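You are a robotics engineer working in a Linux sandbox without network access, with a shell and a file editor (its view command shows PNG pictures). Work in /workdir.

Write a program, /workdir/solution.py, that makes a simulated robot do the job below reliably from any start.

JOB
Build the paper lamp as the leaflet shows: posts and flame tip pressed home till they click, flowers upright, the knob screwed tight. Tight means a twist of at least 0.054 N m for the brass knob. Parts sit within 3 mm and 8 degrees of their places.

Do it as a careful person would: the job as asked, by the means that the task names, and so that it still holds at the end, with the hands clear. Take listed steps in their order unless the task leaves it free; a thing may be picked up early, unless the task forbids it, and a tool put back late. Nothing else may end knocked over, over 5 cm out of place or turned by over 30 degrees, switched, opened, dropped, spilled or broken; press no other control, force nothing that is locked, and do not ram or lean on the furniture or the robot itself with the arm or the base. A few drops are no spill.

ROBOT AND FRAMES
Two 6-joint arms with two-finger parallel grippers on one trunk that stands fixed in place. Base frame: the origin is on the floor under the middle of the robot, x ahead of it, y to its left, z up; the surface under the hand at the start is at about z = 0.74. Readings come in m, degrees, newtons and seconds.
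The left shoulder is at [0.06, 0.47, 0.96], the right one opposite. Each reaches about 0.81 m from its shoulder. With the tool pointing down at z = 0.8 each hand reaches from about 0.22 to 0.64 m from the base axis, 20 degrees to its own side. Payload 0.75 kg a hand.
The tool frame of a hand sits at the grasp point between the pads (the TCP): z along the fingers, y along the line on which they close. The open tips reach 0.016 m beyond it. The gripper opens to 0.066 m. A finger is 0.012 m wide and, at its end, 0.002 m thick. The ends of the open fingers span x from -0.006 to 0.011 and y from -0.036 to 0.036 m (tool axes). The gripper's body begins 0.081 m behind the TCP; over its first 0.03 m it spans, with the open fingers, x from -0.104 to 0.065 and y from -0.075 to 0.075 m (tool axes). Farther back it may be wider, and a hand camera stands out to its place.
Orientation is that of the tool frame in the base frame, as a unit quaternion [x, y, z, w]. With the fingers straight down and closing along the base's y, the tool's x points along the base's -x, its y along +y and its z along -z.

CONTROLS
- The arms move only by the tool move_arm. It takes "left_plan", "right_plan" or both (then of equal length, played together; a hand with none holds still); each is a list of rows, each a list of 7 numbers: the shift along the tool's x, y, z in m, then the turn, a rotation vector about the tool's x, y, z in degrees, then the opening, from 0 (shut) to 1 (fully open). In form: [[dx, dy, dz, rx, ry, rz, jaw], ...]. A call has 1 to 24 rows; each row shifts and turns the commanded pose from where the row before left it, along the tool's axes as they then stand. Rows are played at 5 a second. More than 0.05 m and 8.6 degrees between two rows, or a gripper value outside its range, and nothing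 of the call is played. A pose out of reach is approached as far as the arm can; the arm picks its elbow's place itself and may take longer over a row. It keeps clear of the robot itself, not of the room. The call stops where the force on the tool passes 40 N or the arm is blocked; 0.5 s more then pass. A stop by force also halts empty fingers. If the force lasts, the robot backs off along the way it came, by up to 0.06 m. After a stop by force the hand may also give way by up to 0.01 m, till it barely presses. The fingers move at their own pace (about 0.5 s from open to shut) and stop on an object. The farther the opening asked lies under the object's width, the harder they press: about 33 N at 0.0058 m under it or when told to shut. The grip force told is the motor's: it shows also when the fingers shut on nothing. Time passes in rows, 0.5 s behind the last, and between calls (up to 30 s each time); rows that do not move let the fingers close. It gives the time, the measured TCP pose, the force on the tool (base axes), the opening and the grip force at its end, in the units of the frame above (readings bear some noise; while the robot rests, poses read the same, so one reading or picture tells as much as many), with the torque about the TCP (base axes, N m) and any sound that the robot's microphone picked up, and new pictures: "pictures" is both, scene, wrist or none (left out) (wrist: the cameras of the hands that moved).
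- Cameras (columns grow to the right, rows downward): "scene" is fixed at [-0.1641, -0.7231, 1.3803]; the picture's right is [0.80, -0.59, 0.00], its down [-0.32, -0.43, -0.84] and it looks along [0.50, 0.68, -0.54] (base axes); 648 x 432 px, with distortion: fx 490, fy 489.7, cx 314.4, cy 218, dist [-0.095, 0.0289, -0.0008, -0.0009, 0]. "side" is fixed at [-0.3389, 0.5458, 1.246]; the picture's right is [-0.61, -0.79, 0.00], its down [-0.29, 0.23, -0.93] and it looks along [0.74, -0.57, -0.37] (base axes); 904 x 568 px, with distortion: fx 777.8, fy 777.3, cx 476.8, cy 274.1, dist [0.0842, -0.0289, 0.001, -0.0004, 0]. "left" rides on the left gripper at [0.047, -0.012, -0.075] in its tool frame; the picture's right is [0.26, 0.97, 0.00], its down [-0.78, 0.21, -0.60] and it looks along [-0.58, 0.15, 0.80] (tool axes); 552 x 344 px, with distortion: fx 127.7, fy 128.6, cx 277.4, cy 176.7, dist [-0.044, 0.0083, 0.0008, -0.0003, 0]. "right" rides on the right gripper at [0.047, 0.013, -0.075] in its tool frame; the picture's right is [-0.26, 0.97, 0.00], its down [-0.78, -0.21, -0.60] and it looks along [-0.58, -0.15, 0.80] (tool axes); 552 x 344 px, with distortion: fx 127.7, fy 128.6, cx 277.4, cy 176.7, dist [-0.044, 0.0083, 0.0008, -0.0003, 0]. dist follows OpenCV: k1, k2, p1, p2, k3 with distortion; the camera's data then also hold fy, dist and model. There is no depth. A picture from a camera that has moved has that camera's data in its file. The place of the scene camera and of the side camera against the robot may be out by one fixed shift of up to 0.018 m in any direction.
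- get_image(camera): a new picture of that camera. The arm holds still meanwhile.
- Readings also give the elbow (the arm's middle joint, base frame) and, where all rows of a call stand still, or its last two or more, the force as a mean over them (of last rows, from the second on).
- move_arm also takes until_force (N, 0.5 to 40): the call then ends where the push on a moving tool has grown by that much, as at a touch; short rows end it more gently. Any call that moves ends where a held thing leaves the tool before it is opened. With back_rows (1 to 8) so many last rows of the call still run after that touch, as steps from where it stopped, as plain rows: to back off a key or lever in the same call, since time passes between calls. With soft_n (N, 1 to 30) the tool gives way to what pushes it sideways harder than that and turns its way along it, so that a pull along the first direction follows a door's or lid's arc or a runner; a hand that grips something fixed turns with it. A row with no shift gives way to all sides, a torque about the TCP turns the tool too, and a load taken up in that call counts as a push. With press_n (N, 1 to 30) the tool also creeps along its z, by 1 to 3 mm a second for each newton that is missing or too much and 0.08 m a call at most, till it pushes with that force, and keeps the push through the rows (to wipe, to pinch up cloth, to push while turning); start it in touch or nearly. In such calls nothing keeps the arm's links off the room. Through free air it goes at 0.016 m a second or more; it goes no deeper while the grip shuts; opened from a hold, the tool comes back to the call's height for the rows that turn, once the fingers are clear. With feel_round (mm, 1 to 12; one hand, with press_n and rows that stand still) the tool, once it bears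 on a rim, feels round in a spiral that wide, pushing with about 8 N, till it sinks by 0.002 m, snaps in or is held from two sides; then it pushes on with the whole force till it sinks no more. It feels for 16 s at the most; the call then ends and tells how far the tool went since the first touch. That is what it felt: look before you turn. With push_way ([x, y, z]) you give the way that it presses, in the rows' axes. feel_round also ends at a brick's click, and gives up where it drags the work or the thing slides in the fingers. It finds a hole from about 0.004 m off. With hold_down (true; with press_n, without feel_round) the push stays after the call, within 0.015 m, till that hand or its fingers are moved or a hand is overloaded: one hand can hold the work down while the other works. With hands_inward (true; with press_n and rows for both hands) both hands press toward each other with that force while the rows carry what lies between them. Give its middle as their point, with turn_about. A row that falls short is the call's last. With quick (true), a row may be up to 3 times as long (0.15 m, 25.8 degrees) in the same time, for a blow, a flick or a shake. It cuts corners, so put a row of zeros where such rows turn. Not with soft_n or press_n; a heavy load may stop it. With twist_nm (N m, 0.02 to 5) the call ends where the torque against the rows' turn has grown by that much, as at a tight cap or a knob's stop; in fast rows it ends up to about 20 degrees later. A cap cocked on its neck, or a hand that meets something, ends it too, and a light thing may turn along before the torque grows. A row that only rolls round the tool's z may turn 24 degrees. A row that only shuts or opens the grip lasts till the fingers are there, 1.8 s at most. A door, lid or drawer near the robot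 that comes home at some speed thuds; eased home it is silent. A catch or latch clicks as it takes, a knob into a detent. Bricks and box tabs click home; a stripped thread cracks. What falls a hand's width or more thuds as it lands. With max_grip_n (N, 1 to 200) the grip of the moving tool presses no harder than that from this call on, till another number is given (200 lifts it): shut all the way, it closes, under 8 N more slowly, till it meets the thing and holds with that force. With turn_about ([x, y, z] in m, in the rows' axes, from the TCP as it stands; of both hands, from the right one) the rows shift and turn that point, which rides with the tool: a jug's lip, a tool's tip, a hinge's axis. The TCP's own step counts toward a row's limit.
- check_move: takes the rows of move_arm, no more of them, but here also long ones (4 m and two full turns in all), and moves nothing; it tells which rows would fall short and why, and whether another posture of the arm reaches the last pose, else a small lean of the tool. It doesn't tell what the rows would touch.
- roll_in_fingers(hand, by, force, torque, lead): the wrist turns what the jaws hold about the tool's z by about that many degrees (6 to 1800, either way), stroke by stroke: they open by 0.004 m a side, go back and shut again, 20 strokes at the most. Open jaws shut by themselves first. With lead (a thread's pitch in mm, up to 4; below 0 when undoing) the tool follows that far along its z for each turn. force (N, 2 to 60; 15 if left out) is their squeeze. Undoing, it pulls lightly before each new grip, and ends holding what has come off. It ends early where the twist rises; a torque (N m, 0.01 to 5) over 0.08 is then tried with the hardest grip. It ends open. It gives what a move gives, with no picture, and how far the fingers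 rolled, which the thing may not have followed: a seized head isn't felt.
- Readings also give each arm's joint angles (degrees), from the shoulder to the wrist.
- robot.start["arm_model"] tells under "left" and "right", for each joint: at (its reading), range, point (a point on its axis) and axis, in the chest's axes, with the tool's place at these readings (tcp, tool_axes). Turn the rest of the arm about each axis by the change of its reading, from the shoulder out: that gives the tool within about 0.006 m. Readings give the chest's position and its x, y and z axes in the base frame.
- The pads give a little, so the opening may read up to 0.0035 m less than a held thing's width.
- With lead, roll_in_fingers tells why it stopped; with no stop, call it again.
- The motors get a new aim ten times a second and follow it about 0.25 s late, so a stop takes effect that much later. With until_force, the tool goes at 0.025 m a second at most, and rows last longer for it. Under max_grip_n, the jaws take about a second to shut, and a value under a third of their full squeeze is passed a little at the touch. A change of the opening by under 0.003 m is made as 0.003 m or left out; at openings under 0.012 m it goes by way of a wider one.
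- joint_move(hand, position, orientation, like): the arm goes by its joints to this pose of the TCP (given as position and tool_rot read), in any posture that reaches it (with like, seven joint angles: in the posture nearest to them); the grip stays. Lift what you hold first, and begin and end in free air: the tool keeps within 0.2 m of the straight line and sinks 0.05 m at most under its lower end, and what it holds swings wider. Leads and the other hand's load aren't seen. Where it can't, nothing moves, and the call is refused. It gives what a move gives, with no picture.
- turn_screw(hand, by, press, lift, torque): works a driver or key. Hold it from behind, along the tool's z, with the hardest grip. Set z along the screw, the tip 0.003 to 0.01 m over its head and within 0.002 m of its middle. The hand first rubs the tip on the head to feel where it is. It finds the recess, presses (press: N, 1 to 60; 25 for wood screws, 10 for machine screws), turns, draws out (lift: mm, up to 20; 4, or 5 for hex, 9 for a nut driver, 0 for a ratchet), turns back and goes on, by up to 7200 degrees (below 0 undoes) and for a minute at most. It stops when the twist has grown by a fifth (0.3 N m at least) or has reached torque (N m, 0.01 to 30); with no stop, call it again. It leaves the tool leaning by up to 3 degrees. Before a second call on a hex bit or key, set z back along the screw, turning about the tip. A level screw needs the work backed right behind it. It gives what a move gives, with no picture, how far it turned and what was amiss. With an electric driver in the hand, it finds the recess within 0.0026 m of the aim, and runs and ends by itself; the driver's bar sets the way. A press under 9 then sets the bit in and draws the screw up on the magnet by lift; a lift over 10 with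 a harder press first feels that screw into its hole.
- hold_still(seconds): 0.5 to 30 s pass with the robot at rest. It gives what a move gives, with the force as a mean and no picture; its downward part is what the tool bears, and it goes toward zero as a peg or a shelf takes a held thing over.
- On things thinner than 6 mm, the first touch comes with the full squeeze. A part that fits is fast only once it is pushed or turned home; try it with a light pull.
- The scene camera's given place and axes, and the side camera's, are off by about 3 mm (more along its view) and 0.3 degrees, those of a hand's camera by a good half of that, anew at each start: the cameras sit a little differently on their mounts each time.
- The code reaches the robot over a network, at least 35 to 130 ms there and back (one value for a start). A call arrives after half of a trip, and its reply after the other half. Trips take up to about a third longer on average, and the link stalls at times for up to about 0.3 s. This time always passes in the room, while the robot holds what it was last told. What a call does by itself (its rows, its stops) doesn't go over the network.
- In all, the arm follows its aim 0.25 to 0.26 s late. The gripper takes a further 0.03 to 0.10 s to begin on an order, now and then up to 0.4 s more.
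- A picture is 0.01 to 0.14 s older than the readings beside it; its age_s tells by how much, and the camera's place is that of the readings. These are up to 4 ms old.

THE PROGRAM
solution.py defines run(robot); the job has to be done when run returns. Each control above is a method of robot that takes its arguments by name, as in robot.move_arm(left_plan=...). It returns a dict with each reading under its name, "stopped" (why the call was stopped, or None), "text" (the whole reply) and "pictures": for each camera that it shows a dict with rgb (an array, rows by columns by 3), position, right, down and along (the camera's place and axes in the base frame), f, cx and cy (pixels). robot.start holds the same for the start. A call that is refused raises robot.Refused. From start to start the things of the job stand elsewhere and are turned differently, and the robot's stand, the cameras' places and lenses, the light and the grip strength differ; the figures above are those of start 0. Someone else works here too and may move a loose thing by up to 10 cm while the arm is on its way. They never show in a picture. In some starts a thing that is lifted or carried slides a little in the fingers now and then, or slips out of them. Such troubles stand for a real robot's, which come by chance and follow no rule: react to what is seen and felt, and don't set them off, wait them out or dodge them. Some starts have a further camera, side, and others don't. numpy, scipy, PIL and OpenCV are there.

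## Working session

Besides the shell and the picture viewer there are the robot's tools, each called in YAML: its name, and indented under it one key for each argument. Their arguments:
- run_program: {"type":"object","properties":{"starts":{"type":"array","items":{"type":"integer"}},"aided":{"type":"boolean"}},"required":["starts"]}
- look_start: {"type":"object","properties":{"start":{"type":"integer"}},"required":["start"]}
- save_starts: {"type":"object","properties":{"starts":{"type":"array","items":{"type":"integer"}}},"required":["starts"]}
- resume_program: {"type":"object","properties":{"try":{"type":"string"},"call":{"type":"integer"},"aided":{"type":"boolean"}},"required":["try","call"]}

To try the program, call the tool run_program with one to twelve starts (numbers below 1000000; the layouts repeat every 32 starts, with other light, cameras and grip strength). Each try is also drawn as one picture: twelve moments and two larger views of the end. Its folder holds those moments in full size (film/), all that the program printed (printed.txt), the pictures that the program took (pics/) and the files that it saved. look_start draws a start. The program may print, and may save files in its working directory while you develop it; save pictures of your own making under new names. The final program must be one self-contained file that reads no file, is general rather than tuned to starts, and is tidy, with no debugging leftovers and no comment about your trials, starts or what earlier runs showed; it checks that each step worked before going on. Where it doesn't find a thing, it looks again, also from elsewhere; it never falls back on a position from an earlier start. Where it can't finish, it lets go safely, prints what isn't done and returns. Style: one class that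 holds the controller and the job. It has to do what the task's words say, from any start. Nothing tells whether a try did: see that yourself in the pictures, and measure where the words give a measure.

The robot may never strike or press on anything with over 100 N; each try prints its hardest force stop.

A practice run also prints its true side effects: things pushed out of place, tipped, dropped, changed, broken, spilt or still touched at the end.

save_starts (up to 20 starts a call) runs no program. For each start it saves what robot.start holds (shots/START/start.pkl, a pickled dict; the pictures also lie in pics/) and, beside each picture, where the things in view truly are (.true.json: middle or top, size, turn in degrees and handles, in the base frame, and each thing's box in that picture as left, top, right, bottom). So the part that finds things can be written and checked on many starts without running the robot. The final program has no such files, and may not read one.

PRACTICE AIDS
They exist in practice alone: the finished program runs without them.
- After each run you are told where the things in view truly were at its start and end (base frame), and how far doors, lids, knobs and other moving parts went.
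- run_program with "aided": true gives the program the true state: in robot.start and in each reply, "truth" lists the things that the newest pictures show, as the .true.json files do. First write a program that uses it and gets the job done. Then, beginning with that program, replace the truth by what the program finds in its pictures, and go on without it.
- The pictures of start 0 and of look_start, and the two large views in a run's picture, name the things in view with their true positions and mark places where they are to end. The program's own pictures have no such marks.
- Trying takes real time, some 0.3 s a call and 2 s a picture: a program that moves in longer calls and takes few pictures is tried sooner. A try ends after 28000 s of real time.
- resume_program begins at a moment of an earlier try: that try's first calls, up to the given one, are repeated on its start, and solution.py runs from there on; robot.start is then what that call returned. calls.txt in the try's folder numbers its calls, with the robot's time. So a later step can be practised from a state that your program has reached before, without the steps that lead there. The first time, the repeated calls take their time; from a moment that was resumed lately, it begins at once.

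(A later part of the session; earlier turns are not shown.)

```bash
cd /workdir && cat src/10_head.py src/20_geom.py src/30_camera.py
```

```text
"""Builds the paper lamp of the leaflet with two soft-jointed arms.

The hand cameras find their true poses on the grid of the craft board, which
calibrates the arms. Parts are found by fitting edge models to the pictures.
The right arm assembles; the left arm feeds it and watches the insertions.
"""
import itertools
from types import SimpleNamespace as Record

import cv2
import numpy as np
from scipy.spatial.transform import Rotation

rad, deg, norm = np.radians, np.degrees, np.linalg.norm
X, Y, Z = np.eye(3)

# The arms (m, rad, N m / rad).
SHOULDER = {"left": np.array([0.06, 0.47, 0.96]), "right": np.array([0.06, -0.47, 0.96])}
MIRROR = {"left": -1.0, "right": 1.0}
UPPER_ARM, FOREARM, HAND = 0.30585, 0.3, 0.1997
ELBOW_BEND = np.arctan2(0.05955, 0.3)
JOINT_LOW = rad([-170, -100, 22, -170, -100, -170])
JOINT_HIGH = rad([170, 68, 170, 170, 120, 170])
STIFFNESS = np.array([43.0, 265.0, 227.0, 78.0, 37.0, 10.4])
DEAD_BAND = rad([0.2, 0.52, 0.45, 0.3, 0.25, 0.2])
SAG = rad([0.0, -0.12, -0.05, 0.0, 0.0, 0.0])
FULL_OPENING = 0.066

# The craft board, relative to the point on it under the lamp base's first place.
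DESK_Z, MAT_Z, GRID = 0.74, 0.748, 0.02
MAT_MIDDLE, MAT_HALF = np.array([-0.035, 0.0]), np.array([0.12, 0.44])


# Poses are 4 x 4 matrices; a twist is a shift and a rotation vector.

def pose(position=(0, 0, 0), rotation=np.eye(3)):
    out = np.eye(4)
    out[:3, :3], out[:3, 3] = rotation, position
    return out


def inverse(a):
    return pose(-a[:3, :3].T @ a[:3, 3], a[:3, :3].T)


def apply(a, points):
    return np.asarray(points, float) @ a[:3, :3].T + a[:3, 3]


def turn(vector):
    angle = norm(vector)
    if angle < 1e-12:
        return np.eye(3)
    x, y, z = np.asarray(vector) / angle
    k = np.array([[0, -z, y], [z, 0, -x], [-y, x, 0]])
    return np.eye(3) + np.sin(angle) * k + (1 - np.cos(angle)) * k @ k


def unit(v):
    return v / norm(v, axis=-1, keepdims=True)


def wrap(angle, period=2 * np.pi):
    return (angle + period / 2) % period - period / 2


def twisted(a, twist):
    """The pose shifted, and turned about its own origin, in base axes."""
    return pose(a[:3, 3] + twist[:3], turn(twist[3:]) @ a[:3, :3])


def twist_between(a, b):
    return np.r_[b[:3, 3] - a[:3, 3], Rotation.from_matrix(b[:3, :3] @ a[:3, :3].T).as_rotvec()]


def shifted(a, shift):
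    return pose(a[:3, 3] + shift, a[:3, :3])


def heading(a):
    return np.arctan2(a[1, 0], a[0, 0])


def tool_pose(position, azimuth=0.0, tilt=0.0):
    """Fingers down, then tilted toward the azimuth (degrees); the camera trails."""
    return pose(position, turn(Z * rad(azimuth)) @ turn(-Y * rad(tilt)) @ np.diag([-1.0, 1.0, -1.0]))


def chain(side, q):
    """The tool's pose, the joints' axes and a point on each axis."""
    s, shoulder = MIRROR[side], SHOULDER[side]
    waist = turn(Z * s * q[0])
    elbow = shoulder + waist @ turn(Y * (q[1] + ELBOW_BEND))[:, 2] * UPPER_ARM
    fore = waist @ turn(Y * (q[1] + q[2]))
    wrist = elbow + fore[:, 2] * FOREARM
    rolled = fore @ turn(Z * s * q[3])
    tool = rolled @ turn(Y * q[4]) @ turn(Z * s * q[5])
    axes = np.array([s * Z, waist[:, 1], waist[:, 1], s * fore[:, 2], rolled[:, 1], s * tool[:, 2]])
    return pose(wrist + tool[:, 2] * HAND, tool), axes, np.array([shoulder, shoulder, elbow, wrist, wrist, wrist])


def jacobian(side, q, point=None):
    tool, axes, origins = chain(side, q)
    point = tool[:3, 3] if point is None else point
    return np.vstack([np.cross(axes, point - origins).T, axes.T])


def joints_for(side, tool):
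    """The elbow-up joint angles for a tool pose, or None where it is out of reach."""
    s = MIRROR[side]
    wrist = tool[:3, 3] - tool[:3, 2] * HAND - SHOULDER[side]
    reach = norm(wrist)
    if not 0.1 < reach < UPPER_ARM + FOREARM - 1e-4:
        return None
    azimuth, slope = np.arctan2(wrist[1], wrist[0]), np.arctan2(norm(wrist[:2]), wrist[2])
    upper = slope - np.arccos((UPPER_ARM ** 2 + reach ** 2 - FOREARM ** 2) / (2 * UPPER_ARM * reach))
    fore = slope + np.arccos((FOREARM ** 2 + reach ** 2 - UPPER_ARM ** 2) / (2 * FOREARM * reach))
    m = (turn(Z * azimuth) @ turn(Y * fore)).T @ tool[:3, :3]
    return np.array([s * azimuth, upper - ELBOW_BEND, fore - upper + ELBOW_BEND, s * np.arctan2(m[1, 2], m[0, 2]),
                     np.arccos(np.clip(m[2, 2], -1, 1)), s * np.arctan2(m[2, 1], -m[2, 0])])


# A view is a picture with its lens and the camera's pose.

def make_view(picture):
    u, _, vt = np.linalg.svd(np.c_[picture["right"], picture["down"], picture["along"]])
    rgb = np.asarray(picture["rgb"], np.float32)
    return Record(rgb=rgb, log=np.log(cv2.GaussianBlur(rgb, (0, 0), 0.6) + 14), pose=pose(picture["position"], u @ vt),
                  focal=np.array([picture["f"], picture.get("fy", picture["f"])]),
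                  centre=np.array([picture["cx"], picture["cy"]]), lens=np.array(picture.get("dist", [0.0] * 5), float),
                  size=np.array(rgb.shape[1::-1]), free=np.ones(rgb.shape[:2], np.float32), blockers=[])


def distort(lens, xy):
    k1, k2, p1, p2, k3 = lens
    x, y = xy[..., 0], xy[..., 1]
    r = x * x + y * y
    gain = 1 + r * (k1 + r * (k2 + r * k3))
    return np.stack([x * gain + 2 * p1 * x * y + p2 * (r + 2 * x * x),
                     y * gain + 2 * p2 * x * y + p1 * (r + 2 * y * y)], -1)


def project(view, points, camera=None):
    local = apply(inverse(view.pose if camera is None else camera), points)
    xy = local[..., :2] / np.maximum(local[..., 2:], 1e-4)
    limit = 1.25 * norm(view.size / 2 / view.focal)
    xy = xy * np.minimum(1, limit / np.maximum(norm(xy, axis=-1, keepdims=True), 1e-9))
    return distort(view.lens, xy) * view.focal + view.centre


def rays(view, pixels):
    """Unit rays in the camera's axes."""
    goal = (np.asarray(pixels, float) - view.centre) / view.focal
    xy = goal.copy()
    for _ in range(16):
        xy += 0.6 * (goal - distort(view.lens, xy))
    return unit(np.concatenate([xy, np.ones_like(xy[..., :1])], -1))


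def at_height(camera, directions, height):
    world = directions @ camera[:3, :3].T
    return camera[:3, 3] + world * (height - camera[2, 3]) / np.minimum(world[..., 2:], -1e-3)


def sample(image, pixels, border=cv2.BORDER_REPLICATE):
    flat = np.asarray(pixels, np.float32).reshape(-1, 2)
    grid = np.pad(flat, ((0, -len(flat) % 512 + 512), (0, 0))).reshape(-1, 512, 2)
    out = cv2.remap(image, grid[..., 0], grid[..., 1], cv2.INTER_LINEAR, borderMode=border)
    return out.reshape(-1, *image.shape[2:])[:len(flat)].reshape(*np.shape(pixels)[:-1], *image.shape[2:])


def in_sight(view, pixels):
    return sample(view.free, pixels, cv2.BORDER_CONSTANT) > 0.99


def grid_marks(view):
    """Points on thin pale lines: their rays, the normals of the lines' planes, a pixel's angle."""
    smooth = cv2.GaussianBlur(np.log(view.rgb.mean(2) + 12), (0, 0), 1.1)
    gx, gy, xx, yy, xy = (cv2.Sobel(smooth, cv2.CV_32F, a, b) / c
                          for a, b, c in ((1, 0, 8), (0, 1, 8), (2, 0, 4), (0, 2, 4), (1, 1, 4)))
    mean, spread = (xx + yy) / 2, np.hypot((xx - yy) / 2, xy)
    crest = mean - spread
    colour = cv2.GaussianBlur(view.rgb, (0, 0), 1.5)
    found = (crest < -0.004) & (np.abs(mean + spread) < -0.45 * crest) & (colour.mean(2) > 35)
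    found &= (np.ptp(colour, axis=2) < 0.25 * (colour.max(2) + 8)) & (view.free > 0.99)
    found[:3] = found[-3:] = found[:, :3] = found[:, -3:] = False
    row, column = np.nonzero(found)
    skew, stretch = (cv2.GaussianBlur(a * (crest < 0), (0, 0), 1.5)[found] for a in (xy, xx - yy))
    angle = 0.5 * np.arctan2(-2 * skew, -stretch)
    across = np.c_[np.cos(angle), np.sin(angle)]
    step = across * (-(np.c_[gx[found], gy[found]] * across).sum(1) / crest[found])[:, None]
    near = (np.abs(step) < 0.6).all(1)
    pixels, across = (np.c_[column, row] + step)[near], across[near]
    ray = rays(view, pixels)
    normal = unit(np.cross(ray, rays(view, pixels + across[:, ::-1] * [1, -1])))
    return Record(ray=ray, normal=normal, pixel=np.abs((rays(view, pixels + across) * normal).sum(1)))


def over_mat(marks, camera, board, margin):
    place = at_height(camera, marks.ray, MAT_Z)[:, :2] - board - MAT_MIDDLE
    return (np.abs(place) < MAT_HALF + margin).all(1) & (marks.ray @ camera[2, :3] < -0.2)


def grid_guesses(marks, camera, pivot, board, span):
    """Camera poses, turned about the pivot by up to span degrees, in which the marks repeat like the grid."""
    normal, ray = marks.normal @ camera[:3, :3].T, marks.ray @ camera[:3, :3].T
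    use = over_mat(marks, camera, board, 0.03) & (np.abs(normal[:, :2]).min(1) < 0.25) & (ray[:, 2] < -0.45)
    use = np.nonzero(use)[0][::max(1, use.sum() // 1200)]
    if len(use) < 30:
        return []
    family = np.abs(normal[use, 0]) < np.abs(normal[use, 1])
    steps = rad(np.linspace(-span, span, 2 * int(np.ceil(span / 1.6)) + 1))
    tries = np.array(list(itertools.product(steps, repeat=3)))
    turns = Rotation.from_rotvec(tries[norm(tries, axis=1) <= 1.15 * rad(span)]).as_matrix()
    places = pivot + turns @ (camera[:3, 3] - pivot)
    turned = np.einsum("gij,nj->gni", turns, ray[use])
    bins, extent, spectra = 2048, 12.0, []
    for axis in (0, 1):
        part = turned[:, family == axis]
        index = np.round(part[..., axis] / -part[..., 2] / extent * bins).astype(int) % bins
        counts = np.bincount((index + bins * np.arange(len(turns))[:, None]).ravel(), minlength=bins * len(turns))
        spectra.append(np.fft.rfft(counts.reshape(-1, bins), axis=1)[:, :400])
    heights = MAT_Z + np.arange(400) / extent * GRID
    score = (np.abs(spectra[0]) + np.abs(spectra[1])) * (np.abs(heights - places[:, 2:]) < 0.002 * span + 0.004)
    guesses = []
    for g in np.argsort(-score.max(1))[:3]:
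        k = score[g].argmax()
        place = board + MAT_MIDDLE + np.angle([spectra[0][g, k], spectra[1][g, k]]) / (2 * np.pi) * GRID
        place = places[g, :2] + wrap(place - places[g, :2], GRID)
        guesses.append(pose([*place, heights[k]], turns[g] @ camera[:3, :3]))
    return guesses


def fit_grid(marks, camera, board, prior=None, scales=(2.5, 1.5, 1.0, 0.7, 0.5, 0.4, 0.4)):
    """Refines a camera pose on the grid; prior is a pose and its information matrix."""
    mean, weight = prior or (camera, np.diag([1e2] * 3 + [1.0] * 3))
    origin = board + MAT_MIDDLE
    for scale in scales:
        normal = marks.normal @ camera[:3, :3].T
        use = over_mat(marks, camera, board, -0.006) & (np.abs(normal[:, :2]).min(1) < 0.12)
        axis = (np.abs(normal[use, 0]) < np.abs(normal[use, 1])).astype(int)
        each, eye = np.arange(len(axis)), camera[:3, 3]
        ray, point = marks.ray[use] @ camera[:3, :3].T, at_height(camera, marks.ray[use], MAT_Z)
        to_line = np.zeros((len(axis), 3))
        to_line[each, axis] = point[each, axis] - wrap(point[each, axis] - origin[axis], GRID) - eye[axis]
        to_line[:, 2] = MAT_Z - eye[2]
        plane = np.cross(np.eye(3)[1 - axis], unit(to_line)) / marks.pixel[use, None]
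        error, slope = (plane * ray).sum(1), np.c_[plane / norm(point - eye, axis=1)[:, None], np.cross(ray, plane)]
        resolved = GRID * np.abs(slope[each, axis]) > 3.5
        trust = 0.5 * resolved / (1 + (error / scale) ** 2) ** 2
        information = slope.T @ (slope * trust[:, None])
        pull = weight @ twist_between(camera, mean) - slope.T @ (trust * error)
        camera = twisted(camera, np.linalg.solve(information + weight, pull))
    hits = int(((np.abs(error) < 0.7) & resolved).sum())
    return Record(pose=camera, hits=hits, share=hits / max(resolved.sum(), 1), information=information)
```

```bash
cd /workdir && cat src/40_shape.py src/50_parts.py src/60_arm.py build.py dev/hooks.py dev/e1.py
```

```text
# A shape is a set of blocks (boxes or upright cylinders) less its holes, with its edges.

def box(x, y, z, at=(0, 0)):
    return Record(low=np.array([x[0] + at[0], y[0] + at[1], z[0]]), round=False,
                  high=np.array([x[1] + at[0], y[1] + at[1], z[1]]))


def prism(width, z, at=(0, 0)):
    return box((-width / 2, width / 2), (-width / 2, width / 2), z, at)


def cylinder(width, z):
    block = prism(width, z)
    block.round = True
    return block


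def contains(blocks, points):
    inside = np.zeros(points.shape[:-1], bool)
    for block in blocks:
        within = ((points > block.low) & (points < block.high)).all(-1)
        inside |= within & (norm(points[..., :2], axis=-1) < block.high[0]) if block.round else within
    return inside


def make_shape(solids, holes=(), profile=(), gap=0.002, tone="warm"):
    """Edges are the boxes' creases, and the outline of a (radius, height) profile turned about z."""
    points, tangents = [np.zeros((0, 3))], [np.zeros((0, 3))]
    boxes = [b for b in (*solids, *holes) if not b.round]
    for axis in range(3):
        a, b = (axis + 1) % 3, (axis + 2) % 3
        corners = itertools.product(*({c for block in boxes for c in (block.low[k], block.high[k])} for k in (a, b)))
        cuts = sorted({c for block in boxes for c in (block.low[axis], block.high[axis])})
        counts = [(p, q, max(1, round((q - p) / gap))) for p, q in zip(cuts, cuts[1:]) if q - p > 0.4 * gap]
        along = np.array([p + (q - p) * (i + 0.5) / n for p, q, n in counts for i in range(n)])
        for corner in corners:
            line = np.zeros((len(along), 3))
            line[:, axis], line[:, [a, b]] = along, corner
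            around = line[:, None] + 1e-5 * np.array(
                [i * np.eye(3)[a] + j * np.eye(3)[b] for i in (-1, 1) for j in (-1, 1)])
            filled = contains([s for s in solids if not s.round], around) & ~contains(holes, around)
            points.append(line[filled.sum(1) % 2 == 1])
            tangents.append(np.tile(np.eye(3)[axis], (len(points[-1]), 1)))
    profile = np.array(profile, float).reshape(-1, 2)
    steps = unit(np.diff(profile, axis=0))
    for (radius, height), before, after in zip(profile[1:], steps, steps[1:]):
        if before @ after < 0.6:
            angle = np.linspace(0, 2 * np.pi, int(2 * np.pi * radius / gap) + 4, endpoint=False)
            points.append(np.c_[radius * np.cos(angle), radius * np.sin(angle), np.full_like(angle, height)])
            tangents.append(np.c_[-np.sin(angle), np.cos(angle), 0 * angle])
    flanks = [(*(p + (q - p) * (i + 0.5) / n), *step) for p, q, step in zip(profile, profile[1:], steps)
              if abs(step[1]) > 0.1 for n in [max(1, round(norm(q - p) / gap))] for i in range(n)]
    low, high = np.min([s.low for s in solids], 0), np.max([s.high for s in solids], 0)
    return Record(solids=list(solids), holes=list(holes), points=np.vstack(points), tangents=np.vstack(tangents),
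                  flanks=np.array(flanks).reshape(-1, 4), low=low, high=high, tone=tone)


def outline(shape, eye):
    """Edge points and their directions as seen from the eye, all in the shape's frame."""
    radius, height, outward, upward = shape.flanks.T
    cosine = (radius - outward / upward * (height - eye[2])) / max(norm(eye[:2]), 1e-6)
    radius, height, outward, upward, cosine = (np.tile(a[np.abs(cosine) < 1], 2)
                                               for a in (radius, height, outward, upward, cosine))
    angle = np.arctan2(eye[1], eye[0]) + np.arccos(cosine) * np.repeat([1, -1], len(cosine) // 2)
    c, s = np.cos(angle), np.sin(angle)
    return (np.vstack([shape.points, np.c_[radius * c, radius * s, height]]),
            np.vstack([shape.tangents, np.c_[outward * c, outward * s, upward]]))


def passage(block, eye, steps, grow):
    """Where the lines eye + t * step enter and leave a block."""
    steps = np.where(np.abs(steps) < 1e-9, 1e-9, steps)
    near, far = (block.low - grow - eye) / steps, (block.high + grow - eye) / steps
    enter, leave = np.minimum(near, far).max(1), np.maximum(near, far).min(1)
    if block.round:
        a, b = (steps[:, :2] ** 2).sum(1), steps[:, :2] @ eye[:2]
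        root = np.sqrt(np.maximum(b * b - a * (eye[:2] @ eye[:2] - (block.high[0] + grow) ** 2), 0))
        enter, leave = np.maximum(enter, (-b - root) / a), np.minimum(leave, (-b + root) / a)
    return enter, leave


def hidden(shape, eye, points, grow=-2e-5):
    """Which points the shape hides from the eye."""
    steps = points - eye
    out = np.zeros(len(points), bool)
    enter, leave = passage(Record(low=shape.low, high=shape.high, round=False), eye, steps, grow)
    some = np.nonzero(np.maximum(enter, 0) < np.minimum(leave, 1))[0]
    if len(some):
        holes = [passage(hole, eye, steps[some], -grow) for hole in shape.holes]
        for solid in shape.solids:
            enter, leave = passage(solid, eye, steps[some], grow)
            enter, leave = np.maximum(enter, 0), np.minimum(leave, 1)
            blocked = enter < leave
            for first, last in holes:
                blocked &= (first > enter) | (last < leave)
            out[some] |= blocked
    return out


def unblocked(view, points, skip=None):
    seen = in_sight(view, project(view, points))
    for thing, shape, place, grow in view.blockers:
        if thing is not skip:
            local = inverse(place)
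            seen &= ~hidden(shape, apply(local, view.pose[:3, 3]), apply(local, points), grow)
    return seen


def edge_profiles(view, shape, place, reach, skip=None):
    """For each visible edge point: how a twist of the shape moves it, and the edge strength across it."""
    eye = apply(inverse(place), view.pose[:3, 3])
    points, tangents = outline(shape, eye)
    seen = ~hidden(shape, eye, points)
    points, tangents = apply(place, points[seen]), tangents[seen] @ place[:3, :3].T
    seen = unblocked(view, points, skip)
    points, tangents = points[seen], tangents[seen]
    pixels = project(view, points)
    gain = np.stack([(project(view, points + 1e-5 * axis) - pixels) / 1e-5 for axis in np.eye(3)], -1)
    along = np.einsum("nij,nj->ni", gain, tangents)
    length = np.maximum(norm(along, axis=1), 1e-9)
    along /= length[:, None]
    across = along[:, ::-1] * [1, -1]
    shift = np.einsum("ni,nij->nj", across, gain)
    offsets = np.arange(-reach, reach + 0.1, 0.5)
    line = pixels[:, None] + across[:, None] * offsets[:, None]
    slope = sum(sample(view.log, line + 0.5 * across[:, None] + k * along[:, None])
                - sample(view.log, line - 0.5 * across[:, None] + k * along[:, None]) for k in (-1, 0, 1)) / 3
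    grey = slope.mean(-1)
    strength = np.sqrt(grey ** 2 + 1.5 * ((slope - grey[..., None]) ** 2).sum(-1))
    gate = np.ones_like(strength)
    if shape.tone == "warm":
        sides = [sample(view.log, line + k * across[:, None]) for k in (-1.5, 1.5)]
        gate = np.clip((np.maximum(*(s[..., 0] - s[..., 2] for s in sides)) - view.cast - 0.03) / 0.12, 0.1, 1)
    return Record(slope=np.c_[shift, np.cross(points - place[:3, 3], shift)], offsets=offsets, strength=strength,
                  score=gate * strength / (strength + 0.06), weight=np.minimum(length * 0.002 / 2, 1),
                  points=points, pixels=pixels, across=across)


def nearest_edges(edges, width):
    """The offset of the likeliest edge on each profile, and its score."""
    s = edges.strength
    peak = (s[:, 1:-1] >= s[:, :-2]) & (s[:, 1:-1] > s[:, 2:])
    merit = peak * edges.score[:, 1:-1] * np.sqrt(s[:, 1:-1]) * np.exp(-0.5 * (edges.offsets[1:-1] / width) ** 2)
    each, k = np.arange(len(s)), merit.argmax(1) + 1
    left, middle, right = s[each, k - 1], s[each, k], s[each, k + 1]
    fine = np.clip(0.25 * (left - right) / np.minimum(left - 2 * middle + right, -1e-9), -0.25, 0.25)
    return edges.offsets[k] + fine, edges.score[each, k] * (merit.max(1) > 0)


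def fit_shape(views, shape, place, freedom, skip=None, search=True):
    """Fits a pose to the views' edges; the columns of freedom are the twists it may be off by (one sigma)."""
    def gather(at, reach):
        return [edge_profiles(view, shape, at, reach, skip) for view in views]

    start, amount = place, np.zeros(freedom.shape[1])
    failed = Record(pose=place, quality=0.0, count=0, sigma=np.ones_like(amount))
    slope = np.vstack([e.slope for e in gather(place, 1)]) @ freedom
    if len(slope) < 8:
        return failed
    reach = min(np.ceil(2.5 * np.percentile(norm(slope, axis=1), 90)) + 2, 24)
    if search and reach > 3:
        edges = gather(place, reach)
        every = max(1, len(slope) // 400)
        score = np.vstack([e.score * e.weight[:, None] for e in edges])[::every].astype(np.float32)
        slope, rng = slope[::every].astype(np.float32), np.random.default_rng(0)
        tries, spread = rng.normal(size=(2500, len(amount))), 1.0
        tries[0] = 0
        for blur in (3.0, 2.0, 1.2, 0.8, 0.5):
            table = cv2.GaussianBlur(score, (15, 1), blur)
            table -= table.mean(1, keepdims=True)
            index = np.clip(2 * (tries.astype(np.float32) @ slope.T + reach) + 0.5, 0, table.shape[1] - 1).astype(int)
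            merit = table[np.arange(len(table)), index].mean(1) - 0.002 * (tries ** 2).sum(1)
            best = tries[np.argsort(-merit)[:30]]
            spread *= 0.55
            noise = rng.normal(size=(900, len(amount))) * spread * rng.uniform(0.1, 1, (900, 1))
            tries = np.vstack([best, np.repeat(best, 30, 0) + noise])
        amount = best[0]
    for width, scale in ((1.5, 1.0), (1.0, 0.6), (0.8, 0.45), (0.8, 0.45)):
        place = twisted(start, freedom @ amount)
        edges = gather(place, 3)
        slope, weight = np.vstack([e.slope for e in edges]) @ freedom, np.concatenate([e.weight for e in edges])
        if len(slope) < 8:
            return failed
        offset, score = map(np.concatenate, zip(*(nearest_edges(e, width) for e in edges)))
        step = np.zeros_like(amount)
        for _ in range(3):
            trust = 2 * weight * score ** 2 / (1 + ((offset - slope @ step) / scale) ** 2) ** 2
            information = slope.T @ (slope * trust[:, None]) + np.eye(len(amount))
            step = np.linalg.solve(information, slope.T @ (trust * offset) - amount)
        amount = amount + step
    matched = (np.abs(offset - slope @ step) < 0.8) & (score > 0.25)
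    return Record(pose=twisted(start, freedom @ amount), quality=float(weight @ matched / weight.sum()),
                  count=int(matched.sum()), sigma=np.sqrt(np.diag(np.linalg.inv(information))))


def leeway(shift, tilt, spin, axes=np.eye(3)):
    """Twists along and about the given axes: shifts in m, tilts (about x and y) and spin (about z) in degrees."""
    sizes = np.r_[np.broadcast_to(shift, 3), rad(np.broadcast_to(tilt, 2)), rad(spin)]
    return (np.kron(np.eye(2), axes) * sizes)[:, sizes > 0]


# The parts. Each has its origin in the middle of its underside and z up.

CORNERS = [(0.05 * i, 0.05 * j) for i in (-1, 1) for j in (-1, 1)]
BASE_TOP, SOCKET_DEPTH, POST_TOP, GROOVE = 0.022, 0.012, 0.145, 0.0028
BASE = make_shape([prism(0.132, (0, BASE_TOP)), cylinder(0.0515, (0, 0.029))],
                  [prism(0.0169, (BASE_TOP - SOCKET_DEPTH, 0.03), at) for at in CORNERS]
                  + [cylinder(0.0405, (BASE_TOP, 0.03))],
                  [(0.03, BASE_TOP), (0.026, BASE_TOP), (0.026, 0.029), (0.02, 0.029), (0.02, BASE_TOP), (0, BASE_TOP)])
POST = make_shape([prism(0.016, (0, POST_TOP)), cylinder(0.0078, (0, 0.154))],
                  [box(*pair, (0.013, 0.146)) for side in ((0.004, 0.009), (-0.009, -0.004))
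                   for pair in ((side, (-GROOVE, GROOVE)), ((-GROOVE, GROOVE), side))],
                  [(0.004, POST_TOP), (0.004, 0.154), (0.003, 0.155), (0, 0.155)])
PANE = make_shape([box((-0.045, 0.045), (-0.002, 0.002), (0, 0.13))])
LID = make_shape([prism(0.128, (0, 0.01)), cylinder(0.0058, (0, 0.02))],
                 [prism(0.0098, (-0.001, 0.011), at) for at in CORNERS]
                 + [prism(0.033, (-0.001, 0.011), 0.49 * np.array(at)) for at in CORNERS],
                 [(0.003, 0.01), (0.003, 0.02), (0, 0.02)])
CANDLE = make_shape([cylinder(0.0378, (0, 0.04)), cylinder(0.0058, (0, 0.05))], [],
                    [(0, 0), (0.019, 0), (0.019, 0.04), (0, 0.04)], tone="any")


class LampBuilder:
    """The controller of both arms and the job."""

    def __init__(self, robot):
        self.robot, self.board, self.things, self.heard = robot, np.zeros(2), [], ""
        self.left, self.right = self.arms = [self.make_arm(side) for side in ("left", "right")]
        self.take_readings(robot.start)
        for arm in self.arms:
            arm.aim = arm.q.copy()

    # Calibration: from the motors' readings to the true poses of the camera and the fingers.

    def make_arm(self, side):
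        start = self.robot.start
        read = pose(start[side + "_position"], Rotation.from_quat(start[side + "_tool_rot"]).as_matrix())
        mount = inverse(read) @ make_view(start["pictures"][side]).pose
        return Record(side=side, mount=mount, eye=mount.copy(), errors=np.zeros(15), sightings=[], anchor=None,
                      covariance=np.diag(np.r_[rad([1.5, 1, 1, 3, 2, 1]), [0.003] * 3, rad([0.5] * 3), [0.005] * 3]) ** 2,
                      lead=np.array([SAG - DEAD_BAND, SAG + DEAD_BAND]), jaw=1.0, held=None, grip=None)

    @staticmethod
    def model_camera(arm, q, errors=None):
        errors = arm.errors if errors is None else errors
        tool = chain(arm.side, q + errors[:6])[0]
        return shifted(tool @ pose(errors[6:9], turn(errors[9:12])) @ arm.mount, errors[12:])

    def model_slope(self, arm, q):
        tool, camera = chain(arm.side, q + arm.errors[:6])[0], self.model_camera(arm, q)
        axes, lever = tool[:3, :3], camera[:3, 3] - arm.errors[12:] - tool[:3, 3]
        slope = np.zeros((6, 15))
        slope[:, :6] = jacobian(arm.side, q + arm.errors[:6], tool[:3, 3] + lever)
        slope[:3, 6:9], slope[:3, 9:12], slope[3:, 9:12] = axes, np.cross(axes.T, lever).T, axes
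        slope[:3, 12:] = np.eye(3)
        return slope

    def camera_at(self, arm, q):
        """The model's camera pose, corrected by the last sighting as far as that was near."""
        camera = self.model_camera(arm, q)
        if arm.anchor is None:
            return camera
        return twisted(camera, arm.anchor[1] * np.exp(-(norm(q - arm.anchor[0]) / 0.5) ** 2))

    def tool(self, arm, q=None):
        return self.camera_at(arm, arm.q if q is None else q) @ inverse(arm.eye)

    def solve(self, arm, tool):
        """The joint readings at which the fingers truly have this pose, or None."""
        ideal = tool @ arm.eye @ inverse(pose(arm.errors[6:9], turn(arm.errors[9:12])) @ arm.mount)
        ideal = shifted(ideal, -arm.errors[12:])
        for _ in range(1 if arm.anchor is None else 2):
            q = joints_for(arm.side, ideal)
            if q is None:
                return None
            q = q - arm.errors[:6]
            if arm.anchor is not None:
                ideal = twisted(ideal, twist_between(self.tool(arm, q), tool))
        return q if ((q > JOINT_LOW) & (q < JOINT_HIGH)).all() else None

    def learn(self, arm, fit):
        """Adds a true camera pose to the arm's calibration."""
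        q, scatter = arm.q.copy(), np.diag(np.r_[[0.0006] * 3, rad([0.15] * 3)] ** 2)
        noise = np.linalg.inv(fit.information + np.eye(6))
        slope, miss = self.model_slope(arm, q), twist_between(self.model_camera(arm, q), fit.pose)
        gain = arm.covariance @ slope.T @ np.linalg.inv(slope @ arm.covariance @ slope.T + scatter + noise)
        arm.errors = arm.errors + gain @ miss
        arm.covariance = arm.covariance - gain @ slope @ arm.covariance + np.eye(15) * 4e-9
        miss = twist_between(self.model_camera(arm, q), fit.pose)
        arm.anchor = (q, scatter @ np.linalg.solve(scatter + noise, miss))

    def take_readings(self, reply):
        for arm in self.arms:
            q = rad(np.delete(reply[arm.side + "_joint angles"], 2))
            read = pose(reply[arm.side + "_position"], Rotation.from_quat(reply[arm.side + "_tool_rot"]).as_matrix())
            weight = np.r_[[1e4] * 3, [1.2e3] * 3]
            slope = jacobian(arm.side, q) * weight[:, None]
            miss = twist_between(chain(arm.side, q)[0], read) * weight
            arm.q = q + np.linalg.solve(slope.T @ slope + np.eye(6) * 2e3 ** 2, slope.T @ miss)
            arm.width, arm.squeeze = reply[arm.side + "_width"], reply[arm.side + "_finger_force"]

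    # Motion: joint paths with the friction's dead band added, sent as rows.

    def send(self, arm, aims, jaw=None, **options):
        """Plays commanded joint angles, one row each; False where the robot stopped early."""
        arm.jaw = arm.jaw if jaw is None else float(np.clip(jaw / FULL_OPENING, 0, 1))
        rows, last, path = [], chain(arm.side, arm.aim)[0], []
        for begin, end in zip([arm.aim, *aims], aims):
            step = twist_between(last, chain(arm.side, end)[0])
            count = int(max(norm(step[:3]) / 0.045, deg(norm(step[3:])) / 7.8)) + 1
            for q in np.linspace(begin, end, count + 1)[1:]:
                here = chain(arm.side, q)[0]
                step = twist_between(np.eye(4), inverse(last) @ here)
                rows.append([*map(float, step[:3]), *map(float, deg(step[3:])), arm.jaw])
                last = here
                path.append(q)
        for first in range(0, len(rows), 24):
            reply = self.robot.move_arm(**{arm.side + "_plan": rows[first:first + 24]}, **options)
            self.take_readings(reply)
            self.reply = reply
            arm.aim = path[first:first + 24][-1]
            if reply["stopped"]:
                arm.aim = arm.q + arm.lead.mean(0)
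                return False
        return True

    def follow(self, arm, path, jaw=None, push=None, **options):
        """Moves through joint readings, leading each joint by its friction; push adds a force (N, base axes)."""
        aims, last, middle = [], arm.q, arm.lead.mean(0)
        way = np.zeros(6)
        for q in path:
            moving = np.abs(q - last) > rad(0.025)
            way, last = np.where(moving, np.sign(q - last), way), np.where(moving, q, last)
            aims.append(q + np.where(way > 0, arm.lead[1], np.where(way < 0, arm.lead[0], middle)))
            if push is not None:
                aims[-1] += jacobian(arm.side, q)[:3].T @ push / STIFFNESS
        return self.send(arm, aims, jaw, **options)

    def line(self, arm, goal, step=0.02):
        """Joint readings along the straight line to a tool pose, or None."""
        start = self.tool(arm)
        twist = twist_between(start, goal)
        count = int(max(norm(twist[:3]), norm(twist[3:]) * 0.2) / step) + 1
        path = [self.solve(arm, twisted(start, twist * k / count)) for k in range(1, count + 1)]
        return None if any(q is None for q in path) else path

    def settle(self, arm, q, tolerance=0.0004, tries=4):
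        """Closes what is left between the readings and q, and learns the leads that this takes."""
        for _ in range(tries):
            miss = q - arm.q
            error = jacobian(arm.side, q) @ miss
            if norm(error[:3]) < tolerance and norm(error[3:]) < 8 * tolerance:
                return True
            before = arm.q
            if not self.follow(arm, [q]):
                return False
            for index, asked in enumerate((miss < -rad(0.025), miss > rad(0.025))):
                arm.lead[index] += np.clip(q - arm.q, -rad(0.3), rad(0.3)) * asked * 0.8
            arm.lead[0], arm.lead[1] = np.minimum(*arm.lead), np.maximum(*arm.lead)
            arm.lead = np.clip(arm.lead, SAG - DEAD_BAND - rad(0.8), SAG + DEAD_BAND + rad(0.8))
        return False
import glob,sys
src=''.join(open(f).read() for f in sorted(glob.glob('/workdir/src/*.py')))
open('/workdir/dev/core.py','w').write(src)
if len(sys.argv)>1 and sys.argv[1]=='final': open('/workdir/solution.py','w').write(src)
elif len(sys.argv)>1: open('/workdir/solution.py','w').write(src+'\n\n'+open('/workdir/dev/hooks.py').read()+'\n\n'+open(f'/workdir/dev/{sys.argv[1]}.py').read())
compile(src,'core','exec')
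import pickle,time,sys
np.set_printoptions(precision=2,suppress=True,linewidth=200,floatmode='fixed',sign=' ')
def mmdeg(t): return np.r_[t[:3]*1000,deg(t[3:])]
def run(robot):
    j=LampBuilder(robot)
    j.board=np.array([t for t in robot.start['truth'] if t['name']=='lamp base'][0]['centre'][:2]); B=np.r_[j.board,0]
    log=[]
    def goj(arm,T):
        q=j.solve(arm,T); n=int(np.abs(q-arm.q).max()/rad(7))+2
        j.follow(arm,list(np.linspace(arm.q,q,n+1)[1:])); return q
    def look(arm):
        pic=robot.get_image(camera=arm.side)['pictures'][arm.side]
        v=make_view(pic); m=grid_marks(v); cam=j.camera_at(arm,arm.q)
        if len(arm.sightings)<3:
            fits=[fit_grid(m,g,j.board) for g in grid_guesses(m,cam,j.tool(arm)[:3,3],j.board,8 if not arm.sightings else 3)]
            f=max(fits,key=lambda f:f.hits)
        else: f=fit_grid(m,cam,j.board)
        print('   look',arm.side,f.hits,'%.2f'%f.share,mmdeg(twist_between(cam,f.pose)))
        if f.share>0.7: j.learn(arm,f); arm.sightings.append(1)
        log.append(dict(side=arm.side,pic=pic,q=arm.q,cam=f.pose,width=arm.width,jaw=arm.jaw,share=f.share,mount=arm.mount,B=B,aim=arm.aim))
    goj(j.left,tool_pose([0.3,0.35,1.03],-20,0))
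    for arm,poses in [(j.right,[((-0.06,-0.12,0.9),0,0),((-0.06,-0.08,0.85),40,20),((-0.04,-0.2,0.82),90,0),((-0.03,-0.2,0.82),-90,-30),((-0.03,-0.14,0.81),-90,-30),((-0.05,-0.04,0.83),0,40),((0.02,-0.04,0.83),90,30),((0.03,-0.02,0.84),60,30),((-0.06,-0.3,0.82),30,0),((-0.03,-0.1,0.83),0,10)]),
        (j.left,[((-0.1,0.36,0.92),0,0),((-0.11,0.36,0.84),-30,10),((-0.11,0.2,0.84),-90,10),((-0.1,0.1,0.85),-60,20),((-0.06,0.0,0.85),-30,45),((-0.03,0.2,0.92),0,30),((-0.01,0.16,0.91),0,45),((-0.1,0.3,0.88),0,0)])]:
        for p,az,t in poses:
            T=tool_pose(B+p,az,t); q=j.solve(arm,T)
            if q is None: print('unreachable',p);continue
            if arm is j.left: 
                goj(arm,shifted(j.tool(arm),[0,0,max(0,0.92-j.tool(arm)[2,3])])); goj(arm,shifted(T,[0,0,max(0,0.92-p[2])]))
            q=goj(arm,T); o=[]
            for k in range(4):
                o.append(mmdeg(jacobian(arm.side,q)@(q-arm.q))); 
                if j.settle(arm,q,0.0002,1): break
            print(arm.side,p,' | '.join('%.2f %.2f'%(norm(a[:3]),norm(a[3:])) for a in o),deg(arm.lead[0]),deg(arm.lead[1]))
            look(arm)
        for w in (0.05,0.033,0.016,0.0,0.066):
            j.send(arm,[arm.aim]*3,jaw=w); print(w,arm.width,arm.squeeze); look(arm)
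        print(deg(arm.errors[:6]),arm.errors[6:9]*1000,deg(arm.errors[9:12]),arm.errors[12:]*1000)
        goj(arm,shifted(j.tool(arm),[0,0,0.1]))
        goj(arm,tool_pose([0.3,-0.35*MIRROR[arm.side],1.03],0,0))
    pickle.dump(log,open('log.pkl','wb'))
```

View /workdir/start0/pics/000_scene.png

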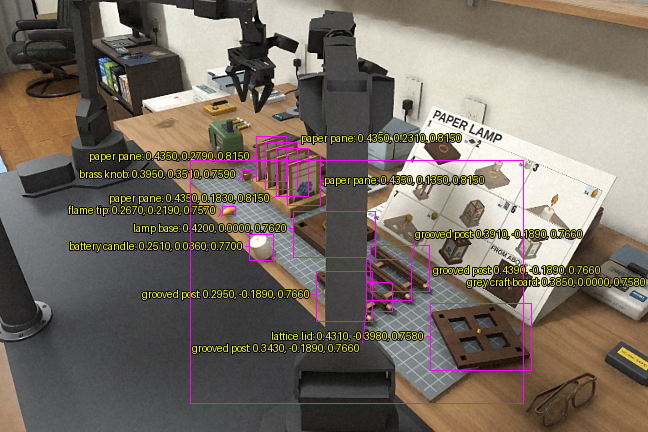

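View /workdir/start0/pics/000_side.png

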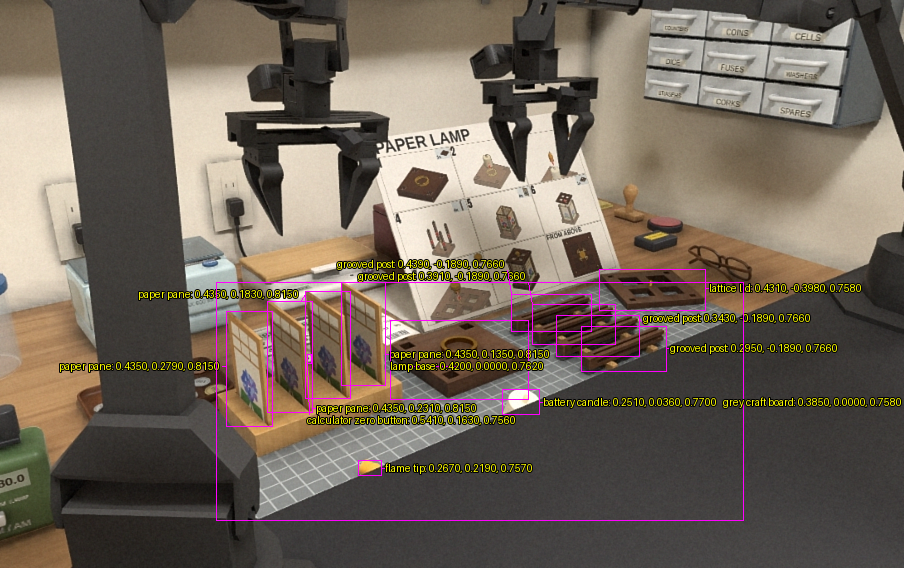

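```bash
cd /workdir && cat shots/0/pics/*scene*.true.json | python3 -c "
import json,sys
d=json.load(sys.stdin)
for t in d: print(t)
"; cat dev/vis.py dev/plot.py mont.py; ls runs/006_start2; head -c 1500 runs/006_start2/calls.txt
```

```text
time_s
things
import numpy as np,cv2
from kin import *
class Cam:
    def __init__(s,pic):
        s.rgb=pic['rgb']; s.p=np.array(pic['position'],float)
        U,_,V=np.linalg.svd(np.c_[pic['right'],pic['down'],pic['along']]); s.R=U@V
        s.f=np.array([pic['f'],pic['fy']]); s.c=np.array([pic['cx'],pic['cy']]); s.d=np.array(pic['dist'],float)
        s.h,s.w=s.rgb.shape[:2]
    def dist(s,xy):
        x,y=xy[...,0],xy[...,1]; k1,k2,p1,p2,k3=s.d; r=x*x+y*y; g=1+r*(k1+r*(k2+r*k3))
        return np.stack([x*g+2*p1*x*y+p2*(r+2*x*x),y*g+p1*(r+2*y*y)+2*p2*x*y],-1)
    def pix(s,C):
        z=C[...,2:]; xy=C[...,:2]/np.maximum(z,1e-4)
        uv=s.dist(np.clip(xy,-4,4))*s.f+s.c
        return np.where(z>1e-4,uv,-1e3)
    def proj(s,P): return s.pix((np.asarray(P,float)-s.p)@s.R)
    def rays(s,uv):
        t=(np.asarray(uv,float)-s.c)/s.f; xy=t.copy()
        for i in range(30): xy+=0.6*(t-s.dist(xy))
        return np.concatenate([xy,np.ones_like(xy[...,:1])],-1)
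    def hit(s,uv,z):
        d=s.rays(uv)@s.R.T; return s.p+d*((z-s.p[2])/d[...,2:])
    def sample(s,P,img=None):
        uv=s.proj(P).astype(np.float32)
        return cv2.remap(s.rgb if img is None else img,uv[...,0],uv[...,1],cv2.INTER_CUBIC)
def topgrid(B,z,u=(-0.22,0.12),v=(-0.52,0.48),res=0.001):
    U,V=np.meshgrid(np.arange(u[1],u[0],-res),np.arange(v[1],v[0],-res),indexing='ij')
    return np.stack([U+B[0],V+B[1],np.full_like(U,z)],-1)
import numpy as np,cv2
def panel(series,w=600,h=260,title='',lines=False,ylim=None):
    im=np.full((h,w,3),255,np.uint8)
    X=np.concatenate([s[0] for s in series]);Y=np.concatenate([s[1] for s in series])
    x0,x1=X.min(),X.max()+1e-9;y0,y1=(Y.min(),Y.max()+1e-9) if ylim is None else ylim
    cols=[(220,0,0),(0,0,220),(0,150,0),(200,120,0),(150,0,150),(0,150,150)]
    f=lambda x,y:(int(45+(x-x0)/(x1-x0)*(w-55)),int(h-20-(y-y0)/(y1-y0)*(h-35)))
    for t in np.linspace(y0,y1,5):
        cv2.line(im,f(x0,t),f(x1,t),(225,225,225));cv2.putText(im,'%.2f'%t,(0,f(x0,t)[1]+4),0,0.38,(0,0,0))
    for t in np.linspace(x0,x1,5): cv2.putText(im,'%.2f'%t,(f(t,y0)[0]-25,h-4),0,0.38,(0,0,0))
    if y0<0<y1: cv2.line(im,f(x0,0),f(x1,0),(120,120,120))
    for k,s in enumerate(series):
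        P=[f(a,b) for a,b in zip(s[0],s[1])]
        for p in P: cv2.circle(im,p,2,cols[k%6],-1)
        if lines: cv2.polylines(im,[np.array(P)],False,cols[k%6])
    cv2.putText(im,title,(60,12),0,0.45,(0,0,0));return im
def grid(ps,cols,out='pics/a.png'):
    while len(ps)%cols: ps.append(np.full_like(ps[0],255))
    cv2.imwrite(out,np.vstack([np.hstack(ps[i:i+cols]) for i in range(0,len(ps),cols)])[...,::-1])
import sys
from PIL import Image,ImageDraw
def mont(files,out,cols=2,scale=2,crop=None):
    ims=[]
    for f in files:
        im=Image.open(f).convert('RGB') if isinstance(f,str) else Image.fromarray(f)
        if crop: im=im.crop(crop)
        im=im.resize((int(im.width*scale),int(im.height*scale)),Image.LANCZOS)
        if isinstance(f,str): ImageDraw.Draw(im).text((3,3),f.split('/')[-1],fill=(255,255,0))
        ims.append(im)
    w=max(i.width for i in ims);h=max(i.height for i in ims)
    W=Image.new('RGB',(w*cols,h*((len(ims)+cols-1)//cols)))
    for i,im in enumerate(ims): W.paste(im,(w*(i%cols),h*(i//cols)))
    W.save(out)
if __name__=='__main__':
    import glob
    run=glob.glob('runs/%s*'%sys.argv[1])[0]; cols=int(sys.argv[2]); scale=float(sys.argv[3])
    crop=None if sys.argv[4]=='-' else tuple(map(int,sys.argv[4].split(',')))
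    fs=[sorted(glob.glob(f'{run}/pics/{a}*.png'))[0] for a in sys.argv[5:]]
    mont(fs,'pics/a.png',cols,scale,crop)
calls.txt
film
film.png
log.pkl
pics
printed.txt
solution.py
1 2.4 s move_arm
2 3.8 s move_arm
3 4.6 s move_arm
4 5.4 s move_arm
5 6.2 s move_arm
6 7.0 s move_arm
7 7.1 s get_image
8 9.4 s move_arm
9 10.3 s move_arm
10 11.1 s move_arm
11 11.9 s move_arm
12 12.7 s move_arm
13 12.8 s get_image
14 15.7 s move_arm
15 16.5 s move_arm
16 17.3 s move_arm
17 18.1 s move_arm
18 18.9 s move_arm
19 18.9 s get_image
20 24.4 s move_arm
21 28.6 s move_arm
22 29.4 s move_arm
23 30.2 s move_arm
24 31.0 s move_arm
25 31.8 s move_arm
26 31.9 s get_image
27 33.1 s move_arm
28 33.9 s move_arm
29 34.8 s move_arm
30 35.6 s move_arm
31 36.4 s move_arm
32 36.5 s get_image
33 41.6 s move_arm
34 42.4 s move_arm
35 43.3 s move_arm
36 44.1 s move_arm
37 44.9 s move_arm
38 45.0 s get_image
39 50.2 s move_arm
40 51.2 s move_arm
41 52.0 s move_arm
42 53.0 s move_arm
43 53.8 s move_arm
44 53.9 s get_image
45 56.0 s move_arm
46 56.8 s move_arm
47 57.5 s move_arm
48 58.3 s move_arm
49 59.1 s move_arm
50 59.2 s get_image
51 61.9 s move_arm
52 62.7 s move_arm
53 63.5 s move_arm
54 64.3 s move_arm
55 65.1 s move_arm
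56 65.2 s get_image
57 67.6 s move_arm
58 68.4 s move_arm
59 69.3 s move_arm
60 70.1 s move_arm
61 70.9 s move_arm
62 71.0 s get_image
63 72.5 s move_arm
64 72.5 s get_image
65 74.0 s move_arm
66 74.1 s get_image
67 75.6 s move_arm
68 75.7 s get_image
69 77.1 s move_arm
70 77.2 s get_image
71 79.3 s move_arm
72 79.4 s get_image
73 80.8 s move_arm
74 83.4 s move_arm
75 84.4 s move_arm
76 86.0 s move_arm
77 87.0 s move_arm
78 87.8 s move_arm
79 88.8 s move_arm
8
```

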